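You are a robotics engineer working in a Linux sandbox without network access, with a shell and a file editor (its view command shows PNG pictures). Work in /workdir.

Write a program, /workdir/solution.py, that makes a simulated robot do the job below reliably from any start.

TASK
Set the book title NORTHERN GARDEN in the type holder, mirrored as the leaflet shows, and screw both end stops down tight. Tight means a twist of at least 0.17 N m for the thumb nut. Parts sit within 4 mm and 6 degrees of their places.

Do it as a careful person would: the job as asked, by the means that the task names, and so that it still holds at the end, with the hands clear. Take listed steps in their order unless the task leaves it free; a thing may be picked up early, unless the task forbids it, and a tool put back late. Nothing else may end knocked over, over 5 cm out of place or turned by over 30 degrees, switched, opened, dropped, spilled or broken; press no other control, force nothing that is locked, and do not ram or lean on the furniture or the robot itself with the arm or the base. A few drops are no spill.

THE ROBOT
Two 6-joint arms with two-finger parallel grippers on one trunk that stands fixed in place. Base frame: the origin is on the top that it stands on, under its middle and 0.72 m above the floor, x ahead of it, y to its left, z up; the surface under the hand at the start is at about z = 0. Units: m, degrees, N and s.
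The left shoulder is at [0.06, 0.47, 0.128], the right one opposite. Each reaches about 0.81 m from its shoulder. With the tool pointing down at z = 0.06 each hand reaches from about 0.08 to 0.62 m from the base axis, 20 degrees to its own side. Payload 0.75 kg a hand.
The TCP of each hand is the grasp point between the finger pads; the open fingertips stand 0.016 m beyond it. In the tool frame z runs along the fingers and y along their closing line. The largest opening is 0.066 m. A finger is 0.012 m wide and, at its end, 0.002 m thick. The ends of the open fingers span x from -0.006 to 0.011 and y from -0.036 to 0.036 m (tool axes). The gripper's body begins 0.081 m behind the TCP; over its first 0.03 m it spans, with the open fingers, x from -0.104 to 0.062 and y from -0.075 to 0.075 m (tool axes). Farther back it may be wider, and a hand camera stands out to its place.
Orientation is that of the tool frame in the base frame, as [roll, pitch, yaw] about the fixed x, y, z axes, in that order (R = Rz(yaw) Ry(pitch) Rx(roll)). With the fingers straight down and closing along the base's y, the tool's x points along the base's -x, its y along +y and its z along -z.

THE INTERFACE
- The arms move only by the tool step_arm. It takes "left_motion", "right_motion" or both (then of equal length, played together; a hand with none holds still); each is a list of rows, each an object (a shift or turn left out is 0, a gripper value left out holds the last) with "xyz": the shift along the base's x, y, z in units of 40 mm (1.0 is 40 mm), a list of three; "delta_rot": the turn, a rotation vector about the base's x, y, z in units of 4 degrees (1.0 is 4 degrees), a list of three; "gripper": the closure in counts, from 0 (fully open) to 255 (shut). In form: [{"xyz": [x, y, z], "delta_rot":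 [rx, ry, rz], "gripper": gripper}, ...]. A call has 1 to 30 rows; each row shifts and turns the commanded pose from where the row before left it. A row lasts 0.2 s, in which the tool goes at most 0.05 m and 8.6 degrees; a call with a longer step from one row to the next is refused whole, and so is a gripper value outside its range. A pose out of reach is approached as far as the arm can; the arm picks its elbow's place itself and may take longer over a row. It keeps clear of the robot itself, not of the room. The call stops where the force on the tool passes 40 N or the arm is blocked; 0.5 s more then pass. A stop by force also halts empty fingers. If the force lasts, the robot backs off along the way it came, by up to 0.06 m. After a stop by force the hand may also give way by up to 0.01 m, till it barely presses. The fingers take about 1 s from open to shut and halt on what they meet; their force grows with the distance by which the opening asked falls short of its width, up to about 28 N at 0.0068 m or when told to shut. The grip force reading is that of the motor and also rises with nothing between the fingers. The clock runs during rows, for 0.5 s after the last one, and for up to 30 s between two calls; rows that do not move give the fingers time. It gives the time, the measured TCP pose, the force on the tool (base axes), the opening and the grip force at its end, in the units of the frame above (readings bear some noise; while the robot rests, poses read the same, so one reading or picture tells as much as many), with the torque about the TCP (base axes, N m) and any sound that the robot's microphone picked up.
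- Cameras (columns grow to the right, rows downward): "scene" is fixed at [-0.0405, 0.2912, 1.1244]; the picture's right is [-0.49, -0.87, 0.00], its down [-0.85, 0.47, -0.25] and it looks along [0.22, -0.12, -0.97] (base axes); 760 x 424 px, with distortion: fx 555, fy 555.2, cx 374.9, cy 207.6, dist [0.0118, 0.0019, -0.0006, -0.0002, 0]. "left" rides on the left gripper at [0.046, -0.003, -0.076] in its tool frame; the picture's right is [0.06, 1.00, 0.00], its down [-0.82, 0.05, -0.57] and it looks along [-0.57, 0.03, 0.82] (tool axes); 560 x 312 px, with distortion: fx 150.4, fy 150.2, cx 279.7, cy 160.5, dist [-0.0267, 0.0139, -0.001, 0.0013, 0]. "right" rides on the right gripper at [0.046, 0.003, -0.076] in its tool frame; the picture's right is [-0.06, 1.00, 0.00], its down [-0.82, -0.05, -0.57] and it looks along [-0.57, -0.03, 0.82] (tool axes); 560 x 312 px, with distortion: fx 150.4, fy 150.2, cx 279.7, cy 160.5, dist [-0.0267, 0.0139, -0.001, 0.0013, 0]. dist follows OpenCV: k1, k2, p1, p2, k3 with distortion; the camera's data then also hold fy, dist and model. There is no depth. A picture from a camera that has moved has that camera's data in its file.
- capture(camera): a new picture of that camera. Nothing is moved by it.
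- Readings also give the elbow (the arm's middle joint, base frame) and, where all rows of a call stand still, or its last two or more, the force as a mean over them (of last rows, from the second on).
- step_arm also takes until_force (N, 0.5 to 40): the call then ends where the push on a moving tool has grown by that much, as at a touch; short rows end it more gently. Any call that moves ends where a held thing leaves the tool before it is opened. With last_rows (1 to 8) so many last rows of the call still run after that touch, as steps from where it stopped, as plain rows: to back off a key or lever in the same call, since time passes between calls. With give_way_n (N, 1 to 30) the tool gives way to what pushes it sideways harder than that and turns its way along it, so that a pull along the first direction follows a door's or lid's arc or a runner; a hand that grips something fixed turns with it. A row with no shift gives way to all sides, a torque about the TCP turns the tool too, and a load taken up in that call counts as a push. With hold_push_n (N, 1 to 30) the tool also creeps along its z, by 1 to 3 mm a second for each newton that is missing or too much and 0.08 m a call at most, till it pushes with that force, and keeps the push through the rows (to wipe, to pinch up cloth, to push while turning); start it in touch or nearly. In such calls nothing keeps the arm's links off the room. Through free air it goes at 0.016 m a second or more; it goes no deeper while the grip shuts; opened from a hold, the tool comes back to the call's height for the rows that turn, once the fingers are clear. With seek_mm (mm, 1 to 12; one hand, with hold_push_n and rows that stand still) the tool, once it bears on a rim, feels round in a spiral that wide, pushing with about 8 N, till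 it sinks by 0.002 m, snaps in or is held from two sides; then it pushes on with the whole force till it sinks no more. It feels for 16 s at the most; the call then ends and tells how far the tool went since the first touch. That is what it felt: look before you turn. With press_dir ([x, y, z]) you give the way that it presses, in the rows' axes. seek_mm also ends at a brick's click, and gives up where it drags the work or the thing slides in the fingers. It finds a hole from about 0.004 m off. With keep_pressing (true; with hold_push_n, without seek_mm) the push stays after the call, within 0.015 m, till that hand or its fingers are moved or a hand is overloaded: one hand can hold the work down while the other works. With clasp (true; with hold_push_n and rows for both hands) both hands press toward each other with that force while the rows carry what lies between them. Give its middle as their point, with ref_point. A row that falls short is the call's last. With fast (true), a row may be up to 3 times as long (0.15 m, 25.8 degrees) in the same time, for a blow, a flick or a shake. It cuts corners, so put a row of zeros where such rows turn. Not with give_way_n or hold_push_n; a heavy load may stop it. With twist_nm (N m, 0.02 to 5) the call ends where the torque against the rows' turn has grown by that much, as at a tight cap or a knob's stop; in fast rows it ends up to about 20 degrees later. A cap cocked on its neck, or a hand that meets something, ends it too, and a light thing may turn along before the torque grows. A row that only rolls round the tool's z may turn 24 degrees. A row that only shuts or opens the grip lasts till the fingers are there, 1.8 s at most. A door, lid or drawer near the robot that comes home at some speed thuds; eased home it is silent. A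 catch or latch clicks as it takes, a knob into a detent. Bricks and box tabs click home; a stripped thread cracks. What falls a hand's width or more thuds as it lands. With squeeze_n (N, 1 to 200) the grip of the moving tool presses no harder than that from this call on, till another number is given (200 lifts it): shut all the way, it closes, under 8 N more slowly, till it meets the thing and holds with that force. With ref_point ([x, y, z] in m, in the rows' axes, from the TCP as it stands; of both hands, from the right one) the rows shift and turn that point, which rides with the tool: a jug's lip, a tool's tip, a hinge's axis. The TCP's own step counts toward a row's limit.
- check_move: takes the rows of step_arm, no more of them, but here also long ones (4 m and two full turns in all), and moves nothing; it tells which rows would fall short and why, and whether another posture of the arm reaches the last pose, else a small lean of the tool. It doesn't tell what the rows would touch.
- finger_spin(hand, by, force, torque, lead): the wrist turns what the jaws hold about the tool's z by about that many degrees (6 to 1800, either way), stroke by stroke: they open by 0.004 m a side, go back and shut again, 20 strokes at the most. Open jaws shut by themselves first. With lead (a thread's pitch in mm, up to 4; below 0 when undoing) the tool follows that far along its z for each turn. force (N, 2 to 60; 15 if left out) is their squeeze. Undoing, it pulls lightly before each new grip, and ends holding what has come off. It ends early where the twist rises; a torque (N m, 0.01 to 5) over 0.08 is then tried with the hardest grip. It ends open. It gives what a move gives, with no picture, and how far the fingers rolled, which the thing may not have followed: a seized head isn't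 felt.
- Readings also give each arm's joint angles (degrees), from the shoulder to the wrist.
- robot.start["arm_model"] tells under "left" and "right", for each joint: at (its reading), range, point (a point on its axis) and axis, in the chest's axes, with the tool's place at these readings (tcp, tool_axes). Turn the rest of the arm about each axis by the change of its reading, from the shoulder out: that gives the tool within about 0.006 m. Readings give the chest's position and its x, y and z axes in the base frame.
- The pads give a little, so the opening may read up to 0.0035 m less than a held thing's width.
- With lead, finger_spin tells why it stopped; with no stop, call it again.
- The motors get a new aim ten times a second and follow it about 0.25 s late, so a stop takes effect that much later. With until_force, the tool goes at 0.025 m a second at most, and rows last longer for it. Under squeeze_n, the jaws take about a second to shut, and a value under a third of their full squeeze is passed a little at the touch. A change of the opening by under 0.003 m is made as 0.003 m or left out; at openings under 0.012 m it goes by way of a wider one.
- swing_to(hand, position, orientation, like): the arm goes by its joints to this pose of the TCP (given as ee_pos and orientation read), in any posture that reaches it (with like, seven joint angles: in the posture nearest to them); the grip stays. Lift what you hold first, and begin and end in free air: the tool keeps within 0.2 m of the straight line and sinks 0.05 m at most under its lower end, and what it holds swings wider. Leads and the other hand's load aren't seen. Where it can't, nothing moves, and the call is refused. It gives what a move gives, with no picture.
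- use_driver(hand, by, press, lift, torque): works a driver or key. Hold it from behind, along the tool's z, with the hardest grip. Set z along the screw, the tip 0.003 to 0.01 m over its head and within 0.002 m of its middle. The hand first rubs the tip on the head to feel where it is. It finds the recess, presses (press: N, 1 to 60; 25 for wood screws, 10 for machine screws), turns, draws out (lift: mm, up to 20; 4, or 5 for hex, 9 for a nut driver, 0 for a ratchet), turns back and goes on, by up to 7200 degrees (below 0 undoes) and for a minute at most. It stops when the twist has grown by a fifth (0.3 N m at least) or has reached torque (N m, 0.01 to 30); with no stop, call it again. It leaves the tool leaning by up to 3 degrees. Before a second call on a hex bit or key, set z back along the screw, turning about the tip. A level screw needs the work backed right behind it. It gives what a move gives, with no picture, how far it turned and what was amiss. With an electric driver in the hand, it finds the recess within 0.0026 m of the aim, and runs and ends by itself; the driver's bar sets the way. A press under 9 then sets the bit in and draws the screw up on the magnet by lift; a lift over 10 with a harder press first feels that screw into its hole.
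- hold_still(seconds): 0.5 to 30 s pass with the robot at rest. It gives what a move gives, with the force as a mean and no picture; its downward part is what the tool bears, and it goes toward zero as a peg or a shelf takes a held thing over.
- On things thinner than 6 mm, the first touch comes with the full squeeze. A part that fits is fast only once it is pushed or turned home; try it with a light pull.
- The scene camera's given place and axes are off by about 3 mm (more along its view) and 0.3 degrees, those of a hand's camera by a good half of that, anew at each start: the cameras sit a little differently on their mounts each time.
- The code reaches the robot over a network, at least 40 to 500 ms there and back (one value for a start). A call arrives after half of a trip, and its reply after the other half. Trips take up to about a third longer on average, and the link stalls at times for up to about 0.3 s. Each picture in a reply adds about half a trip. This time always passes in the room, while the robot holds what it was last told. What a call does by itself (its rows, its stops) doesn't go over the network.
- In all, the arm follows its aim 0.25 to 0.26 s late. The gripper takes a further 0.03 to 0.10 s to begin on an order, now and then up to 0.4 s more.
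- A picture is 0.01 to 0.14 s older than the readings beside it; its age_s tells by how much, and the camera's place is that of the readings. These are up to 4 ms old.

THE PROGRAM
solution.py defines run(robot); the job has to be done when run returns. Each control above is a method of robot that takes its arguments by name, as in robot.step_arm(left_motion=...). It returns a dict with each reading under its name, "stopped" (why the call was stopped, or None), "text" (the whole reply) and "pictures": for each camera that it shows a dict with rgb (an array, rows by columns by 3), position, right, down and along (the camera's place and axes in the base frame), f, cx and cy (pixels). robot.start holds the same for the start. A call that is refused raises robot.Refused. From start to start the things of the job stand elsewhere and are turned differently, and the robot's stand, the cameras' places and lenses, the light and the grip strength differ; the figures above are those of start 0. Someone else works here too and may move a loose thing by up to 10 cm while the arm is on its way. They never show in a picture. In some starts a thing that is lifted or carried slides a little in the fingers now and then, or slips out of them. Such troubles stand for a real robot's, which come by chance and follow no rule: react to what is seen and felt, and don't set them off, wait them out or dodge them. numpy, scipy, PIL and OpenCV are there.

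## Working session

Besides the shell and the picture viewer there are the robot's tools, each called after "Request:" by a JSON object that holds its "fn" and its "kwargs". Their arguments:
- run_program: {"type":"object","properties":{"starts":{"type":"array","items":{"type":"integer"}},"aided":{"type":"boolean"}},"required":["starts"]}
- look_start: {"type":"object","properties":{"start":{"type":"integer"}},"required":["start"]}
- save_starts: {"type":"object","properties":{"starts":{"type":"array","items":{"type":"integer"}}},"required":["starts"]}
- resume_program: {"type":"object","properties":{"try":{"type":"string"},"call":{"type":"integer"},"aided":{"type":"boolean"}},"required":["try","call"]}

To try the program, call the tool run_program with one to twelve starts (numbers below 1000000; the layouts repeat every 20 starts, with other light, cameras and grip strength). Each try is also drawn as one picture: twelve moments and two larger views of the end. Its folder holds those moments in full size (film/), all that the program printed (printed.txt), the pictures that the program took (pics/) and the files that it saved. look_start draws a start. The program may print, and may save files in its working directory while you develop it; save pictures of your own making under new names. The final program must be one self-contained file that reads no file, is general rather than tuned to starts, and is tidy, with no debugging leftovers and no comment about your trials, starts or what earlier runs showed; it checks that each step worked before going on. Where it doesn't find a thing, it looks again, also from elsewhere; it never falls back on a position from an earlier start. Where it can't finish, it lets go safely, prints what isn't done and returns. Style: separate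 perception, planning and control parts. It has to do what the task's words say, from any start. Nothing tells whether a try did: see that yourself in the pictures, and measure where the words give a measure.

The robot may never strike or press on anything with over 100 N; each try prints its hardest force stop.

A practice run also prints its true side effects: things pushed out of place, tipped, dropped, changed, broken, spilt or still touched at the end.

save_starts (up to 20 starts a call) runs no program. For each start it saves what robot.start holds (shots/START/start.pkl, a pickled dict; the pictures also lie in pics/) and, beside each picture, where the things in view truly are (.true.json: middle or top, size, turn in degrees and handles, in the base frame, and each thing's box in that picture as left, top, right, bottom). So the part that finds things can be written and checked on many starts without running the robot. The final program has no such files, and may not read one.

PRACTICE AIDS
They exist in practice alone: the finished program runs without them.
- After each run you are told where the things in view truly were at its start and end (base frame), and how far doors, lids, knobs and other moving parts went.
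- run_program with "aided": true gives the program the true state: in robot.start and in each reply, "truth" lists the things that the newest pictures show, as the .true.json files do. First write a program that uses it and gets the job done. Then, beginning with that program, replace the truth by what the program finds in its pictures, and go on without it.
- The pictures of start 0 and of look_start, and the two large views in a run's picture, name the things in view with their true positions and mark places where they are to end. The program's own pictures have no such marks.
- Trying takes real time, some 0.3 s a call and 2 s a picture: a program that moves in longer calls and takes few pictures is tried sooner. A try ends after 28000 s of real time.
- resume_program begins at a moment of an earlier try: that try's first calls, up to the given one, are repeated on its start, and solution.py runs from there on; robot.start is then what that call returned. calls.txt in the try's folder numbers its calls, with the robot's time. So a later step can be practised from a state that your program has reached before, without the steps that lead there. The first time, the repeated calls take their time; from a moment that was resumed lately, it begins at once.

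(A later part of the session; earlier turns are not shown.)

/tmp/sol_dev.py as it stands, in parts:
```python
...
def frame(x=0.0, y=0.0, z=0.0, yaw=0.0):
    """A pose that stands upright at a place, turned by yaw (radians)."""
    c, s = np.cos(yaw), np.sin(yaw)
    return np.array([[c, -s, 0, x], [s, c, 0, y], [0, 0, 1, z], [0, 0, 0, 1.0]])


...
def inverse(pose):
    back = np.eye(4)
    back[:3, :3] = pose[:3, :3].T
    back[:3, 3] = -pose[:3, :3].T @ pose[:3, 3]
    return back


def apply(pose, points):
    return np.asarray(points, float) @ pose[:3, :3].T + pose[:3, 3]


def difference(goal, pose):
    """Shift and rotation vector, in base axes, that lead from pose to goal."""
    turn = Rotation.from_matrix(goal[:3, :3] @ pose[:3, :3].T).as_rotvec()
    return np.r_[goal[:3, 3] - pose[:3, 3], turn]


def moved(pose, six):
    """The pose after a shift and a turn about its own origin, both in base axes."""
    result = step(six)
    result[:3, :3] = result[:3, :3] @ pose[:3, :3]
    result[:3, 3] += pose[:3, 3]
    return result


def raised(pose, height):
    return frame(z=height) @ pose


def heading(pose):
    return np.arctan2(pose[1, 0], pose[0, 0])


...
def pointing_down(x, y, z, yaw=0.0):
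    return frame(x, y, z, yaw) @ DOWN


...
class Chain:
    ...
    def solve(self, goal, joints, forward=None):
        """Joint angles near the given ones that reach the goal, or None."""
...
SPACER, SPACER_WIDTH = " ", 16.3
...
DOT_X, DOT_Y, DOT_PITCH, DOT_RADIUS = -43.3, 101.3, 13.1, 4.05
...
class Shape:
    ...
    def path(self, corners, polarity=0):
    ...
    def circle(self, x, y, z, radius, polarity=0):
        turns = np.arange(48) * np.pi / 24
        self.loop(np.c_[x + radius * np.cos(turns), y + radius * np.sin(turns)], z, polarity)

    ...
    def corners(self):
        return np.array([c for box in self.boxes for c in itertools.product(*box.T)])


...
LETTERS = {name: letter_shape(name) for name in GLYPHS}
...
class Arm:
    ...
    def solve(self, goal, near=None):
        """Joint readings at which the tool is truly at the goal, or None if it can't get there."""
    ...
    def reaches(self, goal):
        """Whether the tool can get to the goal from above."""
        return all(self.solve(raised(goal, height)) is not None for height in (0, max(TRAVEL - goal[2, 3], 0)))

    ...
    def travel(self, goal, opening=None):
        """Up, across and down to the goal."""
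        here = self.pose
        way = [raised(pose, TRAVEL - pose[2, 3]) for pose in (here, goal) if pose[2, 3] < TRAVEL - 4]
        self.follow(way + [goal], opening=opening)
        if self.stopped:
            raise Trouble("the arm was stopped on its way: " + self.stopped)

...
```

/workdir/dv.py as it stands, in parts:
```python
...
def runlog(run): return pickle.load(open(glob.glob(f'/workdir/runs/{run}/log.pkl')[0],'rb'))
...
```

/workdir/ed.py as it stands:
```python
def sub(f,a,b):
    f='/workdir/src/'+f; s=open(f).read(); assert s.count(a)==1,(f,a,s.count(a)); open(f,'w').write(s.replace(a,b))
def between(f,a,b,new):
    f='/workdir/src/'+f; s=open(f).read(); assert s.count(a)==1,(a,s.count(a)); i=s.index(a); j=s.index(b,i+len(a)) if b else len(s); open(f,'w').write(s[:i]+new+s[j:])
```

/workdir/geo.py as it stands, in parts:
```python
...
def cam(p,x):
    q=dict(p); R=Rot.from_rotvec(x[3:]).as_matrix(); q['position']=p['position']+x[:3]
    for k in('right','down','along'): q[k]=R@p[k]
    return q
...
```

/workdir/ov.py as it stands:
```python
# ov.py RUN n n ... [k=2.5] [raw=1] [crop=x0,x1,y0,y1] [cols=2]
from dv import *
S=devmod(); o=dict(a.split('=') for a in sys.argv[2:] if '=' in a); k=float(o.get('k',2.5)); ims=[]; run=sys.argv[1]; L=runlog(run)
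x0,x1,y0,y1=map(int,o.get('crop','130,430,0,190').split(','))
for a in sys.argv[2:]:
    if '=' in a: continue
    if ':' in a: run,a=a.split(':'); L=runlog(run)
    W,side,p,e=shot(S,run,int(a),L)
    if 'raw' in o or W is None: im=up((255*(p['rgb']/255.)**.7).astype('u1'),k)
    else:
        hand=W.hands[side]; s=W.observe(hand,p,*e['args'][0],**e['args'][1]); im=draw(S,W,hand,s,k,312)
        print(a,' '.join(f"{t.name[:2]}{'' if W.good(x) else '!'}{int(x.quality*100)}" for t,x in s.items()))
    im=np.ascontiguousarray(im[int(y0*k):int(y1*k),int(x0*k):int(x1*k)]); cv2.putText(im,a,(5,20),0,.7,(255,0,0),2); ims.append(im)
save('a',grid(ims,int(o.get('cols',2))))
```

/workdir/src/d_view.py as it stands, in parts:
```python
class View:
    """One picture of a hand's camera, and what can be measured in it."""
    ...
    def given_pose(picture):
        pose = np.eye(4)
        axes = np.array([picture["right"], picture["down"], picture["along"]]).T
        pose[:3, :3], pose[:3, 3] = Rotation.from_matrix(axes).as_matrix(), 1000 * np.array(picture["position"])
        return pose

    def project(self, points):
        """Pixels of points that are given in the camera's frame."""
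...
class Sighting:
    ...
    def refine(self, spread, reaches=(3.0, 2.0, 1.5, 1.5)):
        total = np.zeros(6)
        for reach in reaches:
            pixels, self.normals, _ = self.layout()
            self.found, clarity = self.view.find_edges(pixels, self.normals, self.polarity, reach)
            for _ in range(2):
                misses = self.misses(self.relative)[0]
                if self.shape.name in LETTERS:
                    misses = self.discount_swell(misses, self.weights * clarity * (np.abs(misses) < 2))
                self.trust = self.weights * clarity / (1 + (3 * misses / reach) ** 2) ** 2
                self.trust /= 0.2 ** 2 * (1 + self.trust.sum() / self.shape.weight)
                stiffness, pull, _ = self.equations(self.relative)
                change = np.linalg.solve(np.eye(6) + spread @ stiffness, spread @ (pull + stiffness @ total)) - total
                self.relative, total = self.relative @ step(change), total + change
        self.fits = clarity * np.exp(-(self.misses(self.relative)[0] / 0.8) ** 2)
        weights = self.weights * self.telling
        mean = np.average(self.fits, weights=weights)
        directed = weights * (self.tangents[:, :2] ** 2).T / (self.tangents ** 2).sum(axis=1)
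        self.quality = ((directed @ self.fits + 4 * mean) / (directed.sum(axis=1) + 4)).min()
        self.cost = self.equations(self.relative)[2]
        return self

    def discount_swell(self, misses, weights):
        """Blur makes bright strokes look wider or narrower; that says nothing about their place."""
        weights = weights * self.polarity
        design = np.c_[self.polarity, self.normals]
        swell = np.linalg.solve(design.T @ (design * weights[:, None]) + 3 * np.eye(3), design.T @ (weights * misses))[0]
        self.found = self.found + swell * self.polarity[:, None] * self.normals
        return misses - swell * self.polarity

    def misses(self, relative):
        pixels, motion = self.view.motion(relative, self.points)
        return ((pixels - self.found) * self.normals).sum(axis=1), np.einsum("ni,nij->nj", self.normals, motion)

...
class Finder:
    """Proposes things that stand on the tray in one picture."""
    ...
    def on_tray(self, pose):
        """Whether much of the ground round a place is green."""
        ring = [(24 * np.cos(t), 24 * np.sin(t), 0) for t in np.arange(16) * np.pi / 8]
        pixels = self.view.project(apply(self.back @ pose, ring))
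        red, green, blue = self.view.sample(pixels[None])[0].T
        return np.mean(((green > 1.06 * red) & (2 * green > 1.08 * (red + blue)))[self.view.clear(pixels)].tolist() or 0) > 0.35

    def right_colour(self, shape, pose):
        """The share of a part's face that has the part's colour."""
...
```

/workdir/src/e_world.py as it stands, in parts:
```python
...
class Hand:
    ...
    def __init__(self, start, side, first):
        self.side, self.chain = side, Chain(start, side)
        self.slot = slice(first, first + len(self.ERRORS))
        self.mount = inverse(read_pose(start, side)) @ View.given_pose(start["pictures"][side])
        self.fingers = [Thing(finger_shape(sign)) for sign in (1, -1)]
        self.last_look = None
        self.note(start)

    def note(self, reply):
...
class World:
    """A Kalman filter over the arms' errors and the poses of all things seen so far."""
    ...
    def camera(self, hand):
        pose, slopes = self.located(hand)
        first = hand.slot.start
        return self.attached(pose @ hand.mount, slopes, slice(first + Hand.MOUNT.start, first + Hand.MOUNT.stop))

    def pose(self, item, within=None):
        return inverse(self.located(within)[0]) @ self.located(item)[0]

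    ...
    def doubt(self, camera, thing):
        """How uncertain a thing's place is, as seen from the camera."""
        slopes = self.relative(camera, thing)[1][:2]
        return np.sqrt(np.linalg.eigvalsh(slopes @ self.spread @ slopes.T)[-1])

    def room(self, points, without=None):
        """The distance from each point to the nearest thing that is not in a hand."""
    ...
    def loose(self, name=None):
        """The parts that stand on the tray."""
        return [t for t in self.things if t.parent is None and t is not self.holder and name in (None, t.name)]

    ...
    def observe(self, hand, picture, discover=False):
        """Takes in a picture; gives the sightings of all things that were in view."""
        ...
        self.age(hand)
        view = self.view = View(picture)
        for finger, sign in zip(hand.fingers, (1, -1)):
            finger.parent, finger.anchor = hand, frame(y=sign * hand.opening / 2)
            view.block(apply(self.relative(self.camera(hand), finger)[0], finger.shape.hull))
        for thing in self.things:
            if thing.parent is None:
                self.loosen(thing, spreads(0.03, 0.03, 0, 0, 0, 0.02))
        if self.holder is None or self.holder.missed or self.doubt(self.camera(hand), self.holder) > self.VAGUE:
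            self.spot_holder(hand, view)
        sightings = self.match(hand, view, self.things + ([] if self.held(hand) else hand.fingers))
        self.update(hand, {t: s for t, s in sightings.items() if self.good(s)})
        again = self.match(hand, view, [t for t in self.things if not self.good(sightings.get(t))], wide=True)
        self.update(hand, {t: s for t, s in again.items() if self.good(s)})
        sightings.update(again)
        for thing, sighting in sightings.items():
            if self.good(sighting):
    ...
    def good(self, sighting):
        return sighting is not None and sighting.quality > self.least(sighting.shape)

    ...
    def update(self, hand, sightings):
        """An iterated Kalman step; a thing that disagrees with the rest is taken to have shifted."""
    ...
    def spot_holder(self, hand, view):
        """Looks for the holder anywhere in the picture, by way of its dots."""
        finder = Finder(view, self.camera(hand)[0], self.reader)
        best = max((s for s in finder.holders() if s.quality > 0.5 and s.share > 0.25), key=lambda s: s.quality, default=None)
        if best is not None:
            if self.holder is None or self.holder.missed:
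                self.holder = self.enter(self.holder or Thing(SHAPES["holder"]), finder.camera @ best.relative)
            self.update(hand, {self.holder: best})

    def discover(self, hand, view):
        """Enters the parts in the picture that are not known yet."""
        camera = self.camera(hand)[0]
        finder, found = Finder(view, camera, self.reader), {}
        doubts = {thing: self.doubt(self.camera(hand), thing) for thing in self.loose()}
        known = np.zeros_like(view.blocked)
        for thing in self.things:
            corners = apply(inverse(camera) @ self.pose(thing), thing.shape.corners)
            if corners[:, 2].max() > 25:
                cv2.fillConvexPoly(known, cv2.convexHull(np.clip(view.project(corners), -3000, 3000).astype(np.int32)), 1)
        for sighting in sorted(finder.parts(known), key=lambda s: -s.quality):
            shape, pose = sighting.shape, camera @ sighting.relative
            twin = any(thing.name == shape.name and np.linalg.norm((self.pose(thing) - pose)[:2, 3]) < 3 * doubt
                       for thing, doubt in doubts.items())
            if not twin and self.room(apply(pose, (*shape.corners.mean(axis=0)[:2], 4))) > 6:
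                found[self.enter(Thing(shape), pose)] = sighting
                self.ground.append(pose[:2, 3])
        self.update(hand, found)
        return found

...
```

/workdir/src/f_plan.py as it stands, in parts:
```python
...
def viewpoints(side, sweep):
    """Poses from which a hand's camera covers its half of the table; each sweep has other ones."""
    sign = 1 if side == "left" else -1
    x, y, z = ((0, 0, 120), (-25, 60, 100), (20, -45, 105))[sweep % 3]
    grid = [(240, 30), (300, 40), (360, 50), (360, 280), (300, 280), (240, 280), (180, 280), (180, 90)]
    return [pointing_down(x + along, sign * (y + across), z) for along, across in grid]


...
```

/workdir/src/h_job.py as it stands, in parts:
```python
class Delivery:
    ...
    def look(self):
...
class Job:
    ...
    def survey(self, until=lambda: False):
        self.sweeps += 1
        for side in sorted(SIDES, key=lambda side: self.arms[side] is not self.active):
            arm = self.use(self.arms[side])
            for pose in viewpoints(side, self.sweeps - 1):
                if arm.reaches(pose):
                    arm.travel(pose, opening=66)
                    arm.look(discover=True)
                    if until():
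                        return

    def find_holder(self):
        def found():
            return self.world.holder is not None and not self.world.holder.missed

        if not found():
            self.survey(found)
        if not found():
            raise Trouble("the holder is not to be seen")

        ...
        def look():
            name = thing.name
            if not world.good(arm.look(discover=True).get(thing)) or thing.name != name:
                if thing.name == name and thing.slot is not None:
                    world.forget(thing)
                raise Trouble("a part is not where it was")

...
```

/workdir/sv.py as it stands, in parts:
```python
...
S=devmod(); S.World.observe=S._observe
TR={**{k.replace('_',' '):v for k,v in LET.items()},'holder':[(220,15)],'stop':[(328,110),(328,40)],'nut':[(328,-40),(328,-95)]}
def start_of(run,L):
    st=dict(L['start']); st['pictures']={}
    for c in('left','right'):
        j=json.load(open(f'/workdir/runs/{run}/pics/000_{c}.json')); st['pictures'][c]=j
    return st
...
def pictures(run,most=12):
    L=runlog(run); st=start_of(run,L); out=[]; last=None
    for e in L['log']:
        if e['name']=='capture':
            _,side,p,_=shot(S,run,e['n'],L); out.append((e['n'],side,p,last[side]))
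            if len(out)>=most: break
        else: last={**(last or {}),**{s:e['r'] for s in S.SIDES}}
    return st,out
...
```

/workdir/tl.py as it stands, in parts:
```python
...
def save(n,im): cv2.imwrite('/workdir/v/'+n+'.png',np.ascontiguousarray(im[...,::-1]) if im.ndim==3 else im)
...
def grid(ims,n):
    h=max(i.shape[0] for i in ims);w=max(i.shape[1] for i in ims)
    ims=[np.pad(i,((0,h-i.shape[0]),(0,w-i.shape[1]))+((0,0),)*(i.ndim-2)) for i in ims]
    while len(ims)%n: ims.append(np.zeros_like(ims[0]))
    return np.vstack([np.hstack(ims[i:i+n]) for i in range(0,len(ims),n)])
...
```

```bash
cd /workdir && export OMP_NUM_THREADS=1 OPENBLAS_NUM_THREADS=1; cat > /tmp/sp3.py <<'E'
import sys; sys.path.insert(0,'/workdir')
from sv import *
T=S.Finder.attempt
def tr(finder,shape,pose,spread):
    s=T(finder,shape,pose,spread); p=finder.camera@s.relative
    if min(np.linalg.norm(p[:2,3]-q) for q in TR[' '])<25: print('   ',repr(shape.name),pose[:2,3].round(),round(np.degrees(S.heading(pose))),'->',p[:3,3].round(),round(np.degrees(S.heading(p))),f'q{s.quality:.2f} sh{s.share:.2f} g{s.grain:.2f}',hasattr(shape,'face') and finder.right_colour(shape,p),finder.on_tray(p), getattr(s,'fits',np.zeros(len(s.telling)))[s.telling].round(1)[::2])
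    return s
S.Finder.attempt=tr
for run in sys.argv[1:]:
    st,P=pictures(run,3); W=S.World(st)
    for n,side,p,r in P:
        print(run,n); hand=W.hands[side]; hand.note(r); s=W.observe(hand,p,discover=True); print('      ',[(round(s[t].quality,2) if t in s else None) for t in W.loose(' ')])
E
python /tmp/sp3.py 017_start0 017_start4 017_start8
```

```text
017_start0 3
       []
017_start0 5
       [np.float64(0.92)]
017_start0 7
    'P' [187. 285.] 120 -> [187. 286.   8.] 118 q0.21 sh1.00 g1.65 False True [0.7 1.  1.  0.3 0.  0.1 0.  0.  0.  0.  0.  0.  0.  1.  0.  0.  0.3 0.  0.  0.  0.  0.  0. ]
    ' ' [193. 291.] 0 -> [192. 291.  10.] 2 q0.66 sh1.00 g1.64 1.0 True [0.4 0.4 0.4 0.3 0.2 0.2 0.2 1.  0.9 0.9 0.9 0.9 1.  1.  1.  1.  1.  1.  1.  1.  1.  0.9 0.9 0.9 1. ]
    'nut' [194. 289.] 0 -> [194. 289.   8.] 0 q0.25 sh1.00 g1.64 0.8888888888888888 True [0.3 0.5 1.  0.1 0.3 1.  0.4 0.2 0.1 0.4 1.  0.1 0.1 1.  0.6 0.4 0.6 1.  1.  0.  0.  0.  0.1 0.1 0.  0.  0.1 0.9 1.  0.5 0.  0.  0.  0.  0.  0.1 0. ]
       [None]
017_start4 3
       []
017_start4 5
    'P' [234. 201.] 120 -> [234. 201.   8.] 120 q0.20 sh1.00 g1.95 False True [1.  0.7 1.  0.3 0.  0.8 0.  0.  0.  0.  0.  0.  0.  1.  0.  0.  0.1 0.1 0.1 0.  0.  0.  0. ]
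    ' ' [238. 205.] 0 -> [238. 205.  10.] 0 q0.92 sh1.00 g1.91 1.0 True [0.9 0.9 0.8 0.9 1.  0.9 1.  1.  1.  0.9 1.  1.  0.7 1.  0.9 0.8 0.9 0.9 1.  1.  1.  0.9 1.  0.9 0.9]
    'nut' [238. 204.] 0 -> [239. 204.   7.] 0 q0.31 sh1.00 g1.91 0.7777777777777778 True [0.1 0.3 1.  0.  0.  0.4 1.  0.9 1.  0.6 0.  0.  0.8 0.8 0.2 0.2 0.4 0.6 0.  0.  0.9 0.5 0.3 0.2 0.9 0.6 0.  0.4 0.9 0.2 0.  0.  0.1 0.  0.  0.  0. ]
       [np.float64(0.92)]
017_start4 7
    'P' [175. 295.] 120 -> [175. 295.   8.] 119 q0.21 sh1.00 g1.68 False True [1.  0.7 1.  0.3 0.  0.9 0.  0.  0.  0.  0.  0.  0.  1.  0.  0.  0.3 0.1 0.  0.  0.  0.  0. ]
    ' ' [179. 301.] 0 -> [179. 301.  10.] 0 q0.65 sh1.00 g1.67 1.0 True [0.3 0.4 0.3 0.2 0.1 0.2 0.4 1.  0.9 0.9 1.  1.  1.  1.  1.  1.  1.  1.  1.  1.  1.  1.  1.  0.9 0.9]
    'nut' [181. 299.] 0 -> [180. 299.   7.] 0 q0.22 sh1.00 g1.66 0.7777777777777778 True [0.6 0.7 0.9 0.  0.  1.  0.5 0.2 0.1 0.6 0.6 0.  0.3 0.6 0.1 0.1 0.3 1.  0.6 0.  0.  0.  0.  0.  0.  0.  0.  1.  1.  0.7 0.  0.  0.  0.  0.  0.  0. ]
       [None]
017_start8 3
       []
017_start8 5
    'P' [228. 197.] 120 -> [229. 197.   9.] 127 q0.16 sh1.00 g2.15 False True [1.  1.  0.4 0.  0.  0.  1.  0.6 0.  0.  0.  0.  0.  0.  0.  0.  0.  0.  0.  0.  0.  0.  0. ]
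    ' ' [230. 200.] 0 -> [231. 200.   9.] 1 q0.54 sh1.00 g2.12 1.0 True [1.  1.  1.  1.  1.  1.  1.  0.8 0.5 0.6 0.5 0.5 0.5 0.  0.1 0.1 0.1 0.1 0.1 0.1 1.  1.  1.  1.  1. ]
    'nut' [231. 198.] 0 -> [231. 198.   7.] 4 q0.25 sh1.00 g2.13 0.7777777777777778 True [0.5 0.6 1.  0.9 0.  0.  0.  0.  0.  0.  0.  0.  1.  0.9 0.1 0.  0.3 0.9 0.  0.  0.6 0.7 0.4 0.6 0.9 0.5 0.  0.  0.9 0.6 0.  0.  0.  0.  0.  0.  0. ]
       []
017_start8 7
    'P' [176. 304.] -53 -> [175. 303.   8.] -49 q0.26 sh1.00 g1.74 False True [0.9 0.8 0.9 0.  0.  0.  0.7 1.  0.  0.  0.  0.  0.1 0.9 0.  0.  0.5 0.5 0.  0.  0.  0.  0. ]
    ' ' [173. 299.] 0 -> [173. 299.  10.] 0 q0.52 sh1.00 g1.75 1.0 True [0.  0.  0.  0.  0.  0.  0.  0.7 0.8 0.8 0.9 0.9 0.9 1.  1.  1.  1.  1.  1.  1.  0.9 0.9 0.9 1.  1. ]
    'nut' [175. 299.] 0 -> [175. 299.   7.] 0 q0.19 sh1.00 g1.75 1.0 True [0.1 0.2 1.  0.9 0.6 0.  0.  0.  0.  0.  0.2 0.6 0.  0.9 0.7 0.6 0.9 0.5 0.  0.9 0.1 0.  0.  0.  0.  0.5 0.6 0.6 0.6 0.1 0.  0.  0.  0.  0.  0.  0. ]
       []
```

```bash
cd /workdir && export OMP_NUM_THREADS=1 OPENBLAS_NUM_THREADS=1; grep -A9 -- "---   " runs/017_start0/trace.txt | cut -c1-150 | head -30; python ov.py 017_start0 7 k=6 crop=230,330,0,90 raw=1; cp v/a.png v/b.png; python - <<'E'
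from dv import *
L=runlog('017_start0')
print([e['n'] for e in L['log'] if e['name']=='capture' and (190<e['n']<215 or 360<e['n']<372)])
E
```

```text
[198] ---   left [179.6 299.2]
[203]   grasp [-0.  -0.7  0.2  0.1 -0.1 -0.1]
[206]   look ho0.80  0.85 [ 4.7  0.  28.8]
[209]   look ho0.82  0.66 [ 4.6  0.  29. ]
[210]   aimed [ 3.4 -3.7 14.3 -0.3 -8.2  0.4] [ 1.6 -1.8  0.7]
[211]   pushed [-0.2 -3.9  0.8 -0.2 -0.4 -0.3] [-2.4  5.5 -0.5]
[212]   look ho0.70  0.82 [ 4.6 -0.2 29.1]
[213]   pushed [-0.4 -0.3 -0.6 -0.4 -0.2 -0. ] [ 1.  -3.5  3.4]
[216]   left [ 0.2  0.3 -0.   0.   0.   0.8] [-0.7  0.6 -3.5]
[216]   quality 0.84 [224.2  13.3] -0.10
--
[363] ---   left [244.9 198.4]
[369]   grasp [-0.8 -0.4 -0.4 -0.1 -0.1  0.1]
[372]   look ho0.92  0.78 [ 3.6 -0.  27.2]
[380]   look ho0.92  0.69 [ 3.4  0.1 27.4]
[388]   aimed [ 6.7 10.7 56.3 -2.6 -7.  -0.6] [-1.7  2.7 -0.7]
[390]   pushed [ 6.7  7.9 40.4 -1.9  0.6 -0.3] [-2.5  8.4 -2.4]
[393]   look ho0.83  0.91 [ 3.3  0.1 27.8]
[395]   aimed [-1.7 -3.8 15.4 -0.2  7.9 -0.1] [-0.8  1.7  0.7]
[396]   pushed [-0.3 -1.9  3.4 -0.3  0.2 -0.1] [ 2.4 -7.8  0.8]
[397]   look ho0.84  0.98 [ 3.1  0.  28.1]
[191, 194, 198, 200, 202, 206, 209, 212, 363, 366, 368]
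```

```bash
cd /workdir && export OMP_NUM_THREADS=1 OPENBLAS_NUM_THREADS=1; python ov.py 017_start0 200 202 366 368 k=6 crop=240,320,70,150 cols=4; cp v/a.png v/b.png;  python ov.py 017_start0 200 202 366 368 k=6 crop=240,320,70,150 cols=4 raw=1; python -c "
import cv2,numpy as np
cv2.imwrite('v/a.png',np.vstack([cv2.imread('v/a.png'),cv2.imread('v/b.png')]))"
```

```text
Traceback (most recent call last):
  File "/workdir/ov.py", line 11, in <module>
    hand=W.hands[side]; s=W.observe(hand,p,*e['args'][0],**e['args'][1]); im=draw(S,W,hand,s,k,312)
                          ~~~~~~~~~^^^^^^^^^^^^^^^^^^^^^^^^^^^^^^^^^^^^^
  File "/tmp/sol_dev.py", line 1663, in _obs
    return _observe(s, hand, picture, *a, **k)
  File "/tmp/sol_dev.py", line 882, in observe
    sightings.update(self.discover(hand, view))
                     ~~~~~~~~~~~~~^^^^^^^^^^^^
  File "/tmp/sol_dev.py", line 985, in discover
    self.ground.append(pose[:2, 3])
    ^^^^^^^^^^^
AttributeError: 'World' object has no attribute 'ground'
Traceback (most recent call last):
  File "<string>", line 3, in <module>
    cv2.imwrite('v/a.png',np.vstack([cv2.imread('v/a.png'),cv2.imread('v/b.png')]))
                          ~~~~~~~~~^^^^^^^^^^^^^^^^^^^^^^^^^^^^^^^^^^^^^^^^^^^^^^^
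ValueError: all the input array dimensions except for the concatenation axis must match exactly, but along dimension 1, the array at index 0 has size 1920 and the array at index 1 has size 1200
```

View /workdir/v/a.png

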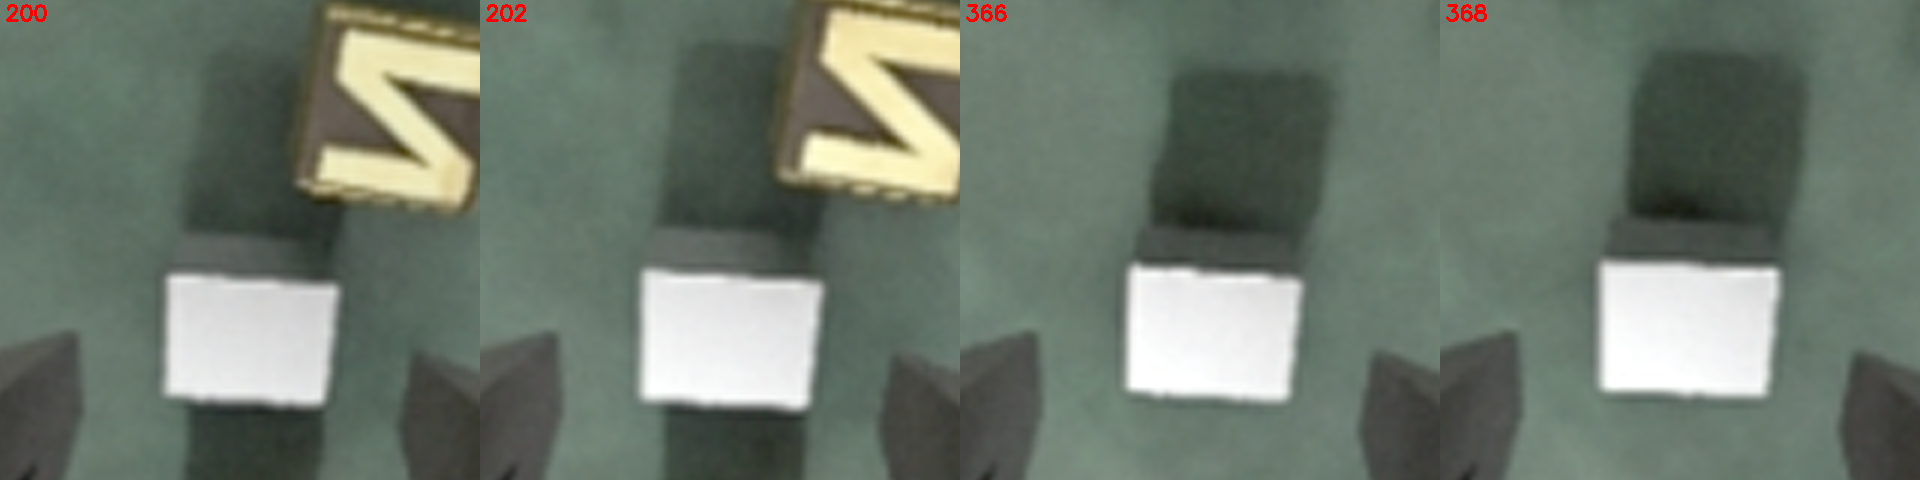

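```bash
cd /workdir && export OMP_NUM_THREADS=1 OPENBLAS_NUM_THREADS=1; cat > /tmp/pnp.py <<'E'
import sys; sys.path.insert(0,'/workdir')
from sv import *
from scipy.optimize import least_squares
for run in sys.argv[1:]:
    st,P=pictures(run,12); W=S.World(st)
    for n,side,p,r in P:
        hand=W.hands[side]; hand.note(r); s=W.observe(hand,p,discover=True); cam=W.camera(hand)[0]
        T=[(x,S.frame(*q,8)) for t,x in s.items() if W.good(x) and t.name in S.LETTERS or t.name=='holder' and W.good(x) for q in [min(TR[t.name],key=lambda q:np.linalg.norm(W.pose(t)[:2,3]-q))]]
        T=[(x,g if abs(S.heading(cam@x.relative))<1.5 else g@S.frame(yaw=np.pi)) for x,g in T]
        if len(T)<3: continue
        f=lambda v:np.concatenate([x.misses(S.inverse(S.moved(cam,v))@g)[0]*np.sqrt(x.trust) for x,g in T])
        o=least_squares(f,np.zeros(6),x_scale=[1,1,1,.005,.005,.005]); c,sl=W.camera(hand); sd=np.sqrt(np.diag(sl@W.spread@sl.T))[3:]/S.DEG
        print(run,n,side,len(T),'corr',o.x[:3].round(1),(o.x[3:]/S.DEG).round(1),'sd',sd.round(2),'cost',round(o.cost/len(T),1),'given',(S.difference(S.moved(cam,o.x),S.View.given_pose(p))/[1,1,1,S.DEG,S.DEG,S.DEG]).round(1))
E
python /tmp/pnp.py 017_start8 017_start0 017_start7
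```

```text
017_start8 5 left 4 corr [ 6.4 -5.2 -0.8] [ 0.8 -0.7 -0.6] sd [0.36 0.34 1.81] cost 10.8 given [ 6.   9.1 -4.2  5.5 -1.8 -3.6]
017_start8 7 left 8 corr [ 1.8  3.5 -3.3] [-0.5 -0.  -0.8] sd [0.09 0.08 1.43] cost 21.2 given [ 9.8  8.4 -4.7  5.8 -2.4 -3.4]
017_start8 9 left 7 corr [ 4.1 -2.3 -0.2] [-0.2  0.1 -0.5] sd [0.03 0.07 1.32] cost 26.2 given [ 7.5  4.9 -8.6  4.8 -4.  -3.1]
017_start8 11 left 6 corr [ 2.5 -4.6 -0.4] [-0.1 -0.2 -0.6] sd [0.02 0.06 1.11] cost 26.6 given [ 3.6  3.7 -8.8  5.4 -3.8 -2.8]
017_start8 13 left 3 corr [ 2.9 -5.3  5.6] [-1.  -0.5 -0.6] sd [0.07 0.1  0.97] cost 21.7 given [ 3.7  3.7 -1.5  4.7 -2.7 -2.3]
017_start8 18 right 5 corr [-6.6 -0.9 -3.3] [ 0.1 -0.   0.5] sd [0.21 0.2  1.59] cost 11.5 given [-1.9  2.3 -1.8 -1.3 -2.4  0.9]
017_start8 20 right 7 corr [-6.3 -3.1 -2.9] [0.5 0.2 0.3] sd [0.17 0.14 1.39] cost 17.4 given [ 0.1  2.3 -1.6 -1.1 -2.3  0.9]
017_start8 22 right 4 corr [-4.4 -1.9 -0.2] [0.3 0.4 0.1] sd [0.13 0.17 1.37] cost 13.6 given [-2.5  3.5  1.5  0.4 -2.4  0.8]
017_start8 24 right 7 corr [-4.2 -0.6 -2.4] [-0.   0.3  0. ] sd [0.07 0.08 1.37] cost 13.8 given [-1.9  4.3 -0.9 -0.3 -2.3  0.5]
017_start0 5 left 5 corr [-23.4  21.1  -4.1] [-1.2  0.8 -2.2] sd [0.09 0.09 1.42] cost 33.0 given [-4.1  1.8  3.2 -1.3 -0.5 -3.7]
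017_start0 7 left 8 corr [-13.6  21.   -5.2] [-2.8  0.3 -2.2] sd [0.09 0.09 1.29] cost 100.9 given [-4.6  9.9  1.8 -3.3 -0.2 -4.3]
017_start0 9 left 4 corr [-6.2 -0.9  0.7] [ 0.3  0.1 -0.3] sd [0.04 0.09 1.22] cost 25.5 given [-5.7  1.1  2.6 -1.   0.2 -3.8]
017_start0 11 left 7 corr [-6.4  0.4  0.4] [ 0.3 -0.2  0.1] sd [0.03 0.07 1.21] cost 21.6 given [-5.3  1.9  2.9 -1.1  0.1 -4. ]
017_start0 13 left 3 corr [-7.5  1.5  1.3] [ 0.  -0.2 -0.1] sd [0.07 0.07 1.01] cost 25.9 given [-4.4  2.6  3.1 -1.2  0.  -4. ]
017_start0 18 right 4 corr [ 1.4  4.4 -0.8] [ 0.5  0.1 -1.3] sd [0.25 0.21 2.27] cost 9.9 given [ 0.9  4.8  2.3  0.4 -0.1 -1.3]
017_start0 20 right 7 corr [-3.3 -1.5 -1.9] [ 0.3 -0.1  0. ] sd [0.2  0.14 1.36] cost 10.4 given [-1.   5.3  3.3  0.5 -0.4 -1.4]
017_start0 22 right 9 corr [-4.8  0.6 -0.1] [0.1 0.1 0.1] sd [0.02 0.04 0.26] cost 18.8 given [-1.9  5.6  4.8  0.9 -0.2 -1.4]
017_start0 24 right 10 corr [-4.7  0.8 -0.3] [0.2 0.1 0.1] sd [0.02 0.05 0.26] cost 21.6 given [-2.   4.9  3.9  0.8 -0.3 -1.5]
017_start0 26 right 4 corr [-4.6  1.3 -0.3] [ 0.2 -0.   0.1] sd [0.03 0.07 0.26] cost 25.5 given [-2.2  4.5  3.3  0.7 -0.4 -1.4]
017_start7 5 left 5 corr [-5.2  4.9 -0.6] [-1.4 -0.9  0.9] sd [0.23 0.28 1.58] cost 11.9 given [-4.2 -3.4  6.7 -3.5  1.5  3.8]
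017_start7 7 left 8 corr [-2.9  4.  -0.7] [-0.1 -0.1  0.3] sd [0.05 0.08 1.33] cost 14.6 given [-6.2 -4.3  6.9 -3.2  2.   3.6]
017_start7 9 left 5 corr [-1.3  3.2 -0.2] [-0.  -0.1  0.5] sd [0.04 0.09 1.17] cost 25.5 given [-5.  -3.   8.2 -2.3  2.6  3.4]
017_start7 11 left 8 corr [-0.8  4.2  0. ] [-0.  -0.   0.6] sd [0.03 0.06 1.13] cost 22.1 given [-4.7 -1.7  8.1 -2.9  2.2  3.1]
017_start7 13 left 3 corr [-1.1  6.6  1.4] [-0.5 -0.2  0.7] sd [0.07 0.08 0.96] cost 14.4 given [-4.5  0.7  8.7 -3.5  1.7  2.9]
017_start7 18 right 5 corr [ 1.6 -0.9 -2.2] [-0.3 -0.   0.3] sd [0.21 0.21 1.56] cost 9.2 given [ 1.4 -1.6 -4.3 -0.5  0.3 -0.7]
017_start7 20 right 6 corr [ 1.8 -1.7 -1.2] [-0.2  0.2  0.2] sd [0.17 0.13 1.39] cost 9.6 given [ 1.7 -2.2 -4.6 -0.6  0.2 -0.6]
017_start7 22 right 3 corr [ 1.3 -0.7 -0.6] [ 0.  -0.2  0. ] sd [0.15 0.17 1.37] cost 13.3 given [ 1.5 -1.5 -4.8 -0.9 -0.2 -0.6]
017_start7 24 right 6 corr [ 2.8 -1.4 -0. ] [0.2 0.3 0. ] sd [0.08 0.1  1.37] cost 7.7 given [ 3.3 -2.3 -3.4 -0.6  0.4 -0.6]
```

```bash
cd /workdir && export OMP_NUM_THREADS=1 OPENBLAS_NUM_THREADS=1; cat > /tmp/sp4.py <<'E'
import sys; sys.path.insert(0,'/workdir')
from sv import *
T=S.Finder.attempt; ims=[]
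def tr(finder,shape,pose,spread):
    s=T(finder,shape,pose,spread); p=finder.camera@s.relative
    if shape.name==' ' and np.linalg.norm(p[:2,3]-(175,300))<25 and s.usable:
        k=12; px=finder.view.project(S.apply(s.relative,s.points)); u=px.mean(0).astype(int)-16; im=cv2.resize(finder.view.rgb[u[1]:u[1]+33,u[0]:u[0]+33],None,fx=k,fy=k,interpolation=0)
        for a,b in zip(px,s.found):
            cv2.circle(im,tuple(((a-u+.5)*k).astype(int)),2,(255,0,0),-1); cv2.circle(im,tuple(((b-u+.5)*k).astype(int)),2,(0,255,255),-1)
        ims.append(im); print(u,S.inverse(s.relative)[:3,3])
    return s
S.Finder.attempt=tr
for run in sys.argv[1:]:
    st,P=pictures(run,3); W=S.World(st)
    for n,side,p,r in P:
        hand=W.hands[side]; hand.note(r); s=W.observe(hand,p,discover=True)
save('a',grid(ims,4))
E
python /tmp/sp4.py 017_start0 017_start4 017_start8 017_start7
```

```text
[256  82] [-42.4    7.26 220.82]
[268  70] [-30.08 -10.04 219.36]
[250  54] [-20.25  -1.44 220.87]
[298   5] [ 39.71 -34.68 226.18]
[267  73] [-33.57  -1.95 220.72]
```

View /workdir/v/a.png

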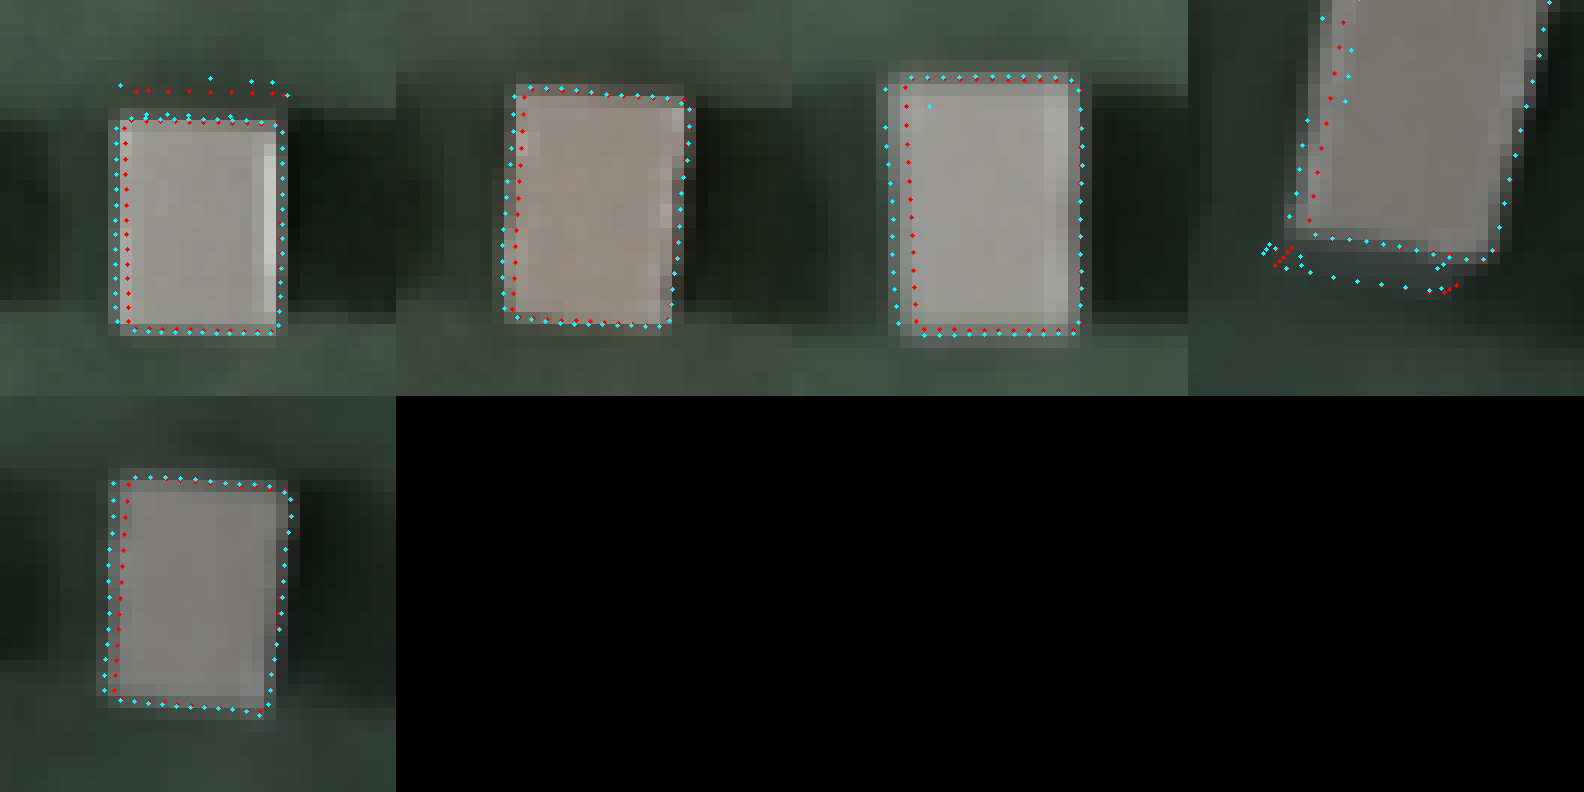

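```bash
cd /workdir && export OMP_NUM_THREADS=1 OPENBLAS_NUM_THREADS=1; python - <<'E'
from ed import *
sub('d_view.py','''                if self.shape.name in LETTERS:
''','''                if self.shape.name in LETTERS or self.shape.name == SPACER:
''')
between('d_view.py','''        """Blur makes bright strokes''','''    def misses(''','''        """Blur makes a bright face look wider or narrower; that says nothing about its place."""
        outline = (self.telling | (self.polarity != 0)).astype(float)
        design = np.c_[outline, self.normals]
        weighted = design.T * weights * outline
        swell = np.linalg.solve(weighted @ design + 3 * np.eye(3), weighted @ misses)[0] * outline
        self.found = self.found + swell[:, None] * self.normals
        return misses - swell

''')
sub('e_world.py','''self.room(apply(pose, (*shape.corners.mean(axis=0)[:2], 4))) > 6''','''self.room(apply(pose, shape.boxes.mean(axis=1))).min() > 5''')
sub('h_job.py','''            for pose in viewpoints(side, self.sweeps - 1):
                if arm.reaches(pose):
                    arm.travel(pose, opening=66)
''','''            for pose in viewpoints(side, self.sweeps - 1):
                if arm.reaches(pose):
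                    self.get_bearings(arm)
                    arm.travel(pose, opening=66)
''')
sub('h_job.py','''    def find_holder(self):''','''    def get_bearings(self, arm):
        """An arm that has not seen the holder yet first looks at its dots, from up to three places."""
        world, holder = self.world, self.world.holder
        if holder is not None and not arm.hand.knows_holder:
            dots = apply(world.pose(holder), (DOT_X, DOT_Y, 0))
            poses = (pointing_down(dots[0] + x, dots[1] + y * np.sign(arm.chain.shoulder[1] - dots[1]), 130)
                     for y in range(0, 300, 25) for x in (60, 90))
            for pose in itertools.islice((pose for pose in poses if arm.reaches(raised(pose, 60))), 3):
                if not arm.hand.knows_holder:
                    arm.travel(pose, opening=66)
                    arm.look(discover=True)

    def find_holder(self):''')
sub('e_world.py','''        self.last_look = None
''','''        self.last_look, self.knows_holder = None, False
''')
sub('e_world.py','''        if self.holder is None or self.holder.missed or self.doubt(self.camera(hand), self.holder) > self.VAGUE:''','''        if not hand.knows_holder or self.holder.missed:''')
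sub('e_world.py','''            self.update(hand, {self.holder: best})
''','''            self.update(hand, {self.holder: best})
            hand.knows_holder = True
''')
sub('f_plan.py','grid = [(240, 30), (300, 40)','grid = [(240, 70), (300, 40)')
sub('f_plan.py','(180, 280), (180, 90)]','(180, 280), (180, 110)]')
E
time python sv.py '017*' ; python mk.py; grep -n "getattr" src/*.py
```

```text
017_start0 20s scale 0.999 err 0.8 yaw 2.4 missing [] extra []
017_start1 17s scale 1.002 err 2.2 yaw 1.5 missing [] extra []
017_start13 14s scale 1.000 err 0.9 yaw 2.5 missing [] extra []
017_start4 16s scale 1.002 err 0.8 yaw 2.0 missing [] extra []
017_start5 16s scale 1.002 err 0.6 yaw 2.0 missing [] extra []
017_start6 16s scale 1.002 err 0.5 yaw 1.3 missing [] extra []
017_start7 15s scale 0.994 err 3.0 yaw 1.8 missing [] extra []
017_start8 14s scale 1.011 err 7.1 yaw 2.9 missing [] extra []
src/h_job.py:161:            grips = {yaw: shape.grip if yaw % 180 or name == "nut" else getattr(shape, "width", 0) for yaw in (90, -90, 0, 180)}
real	1m7.637s
user	2m9.160s
sys	0m1.190s
```

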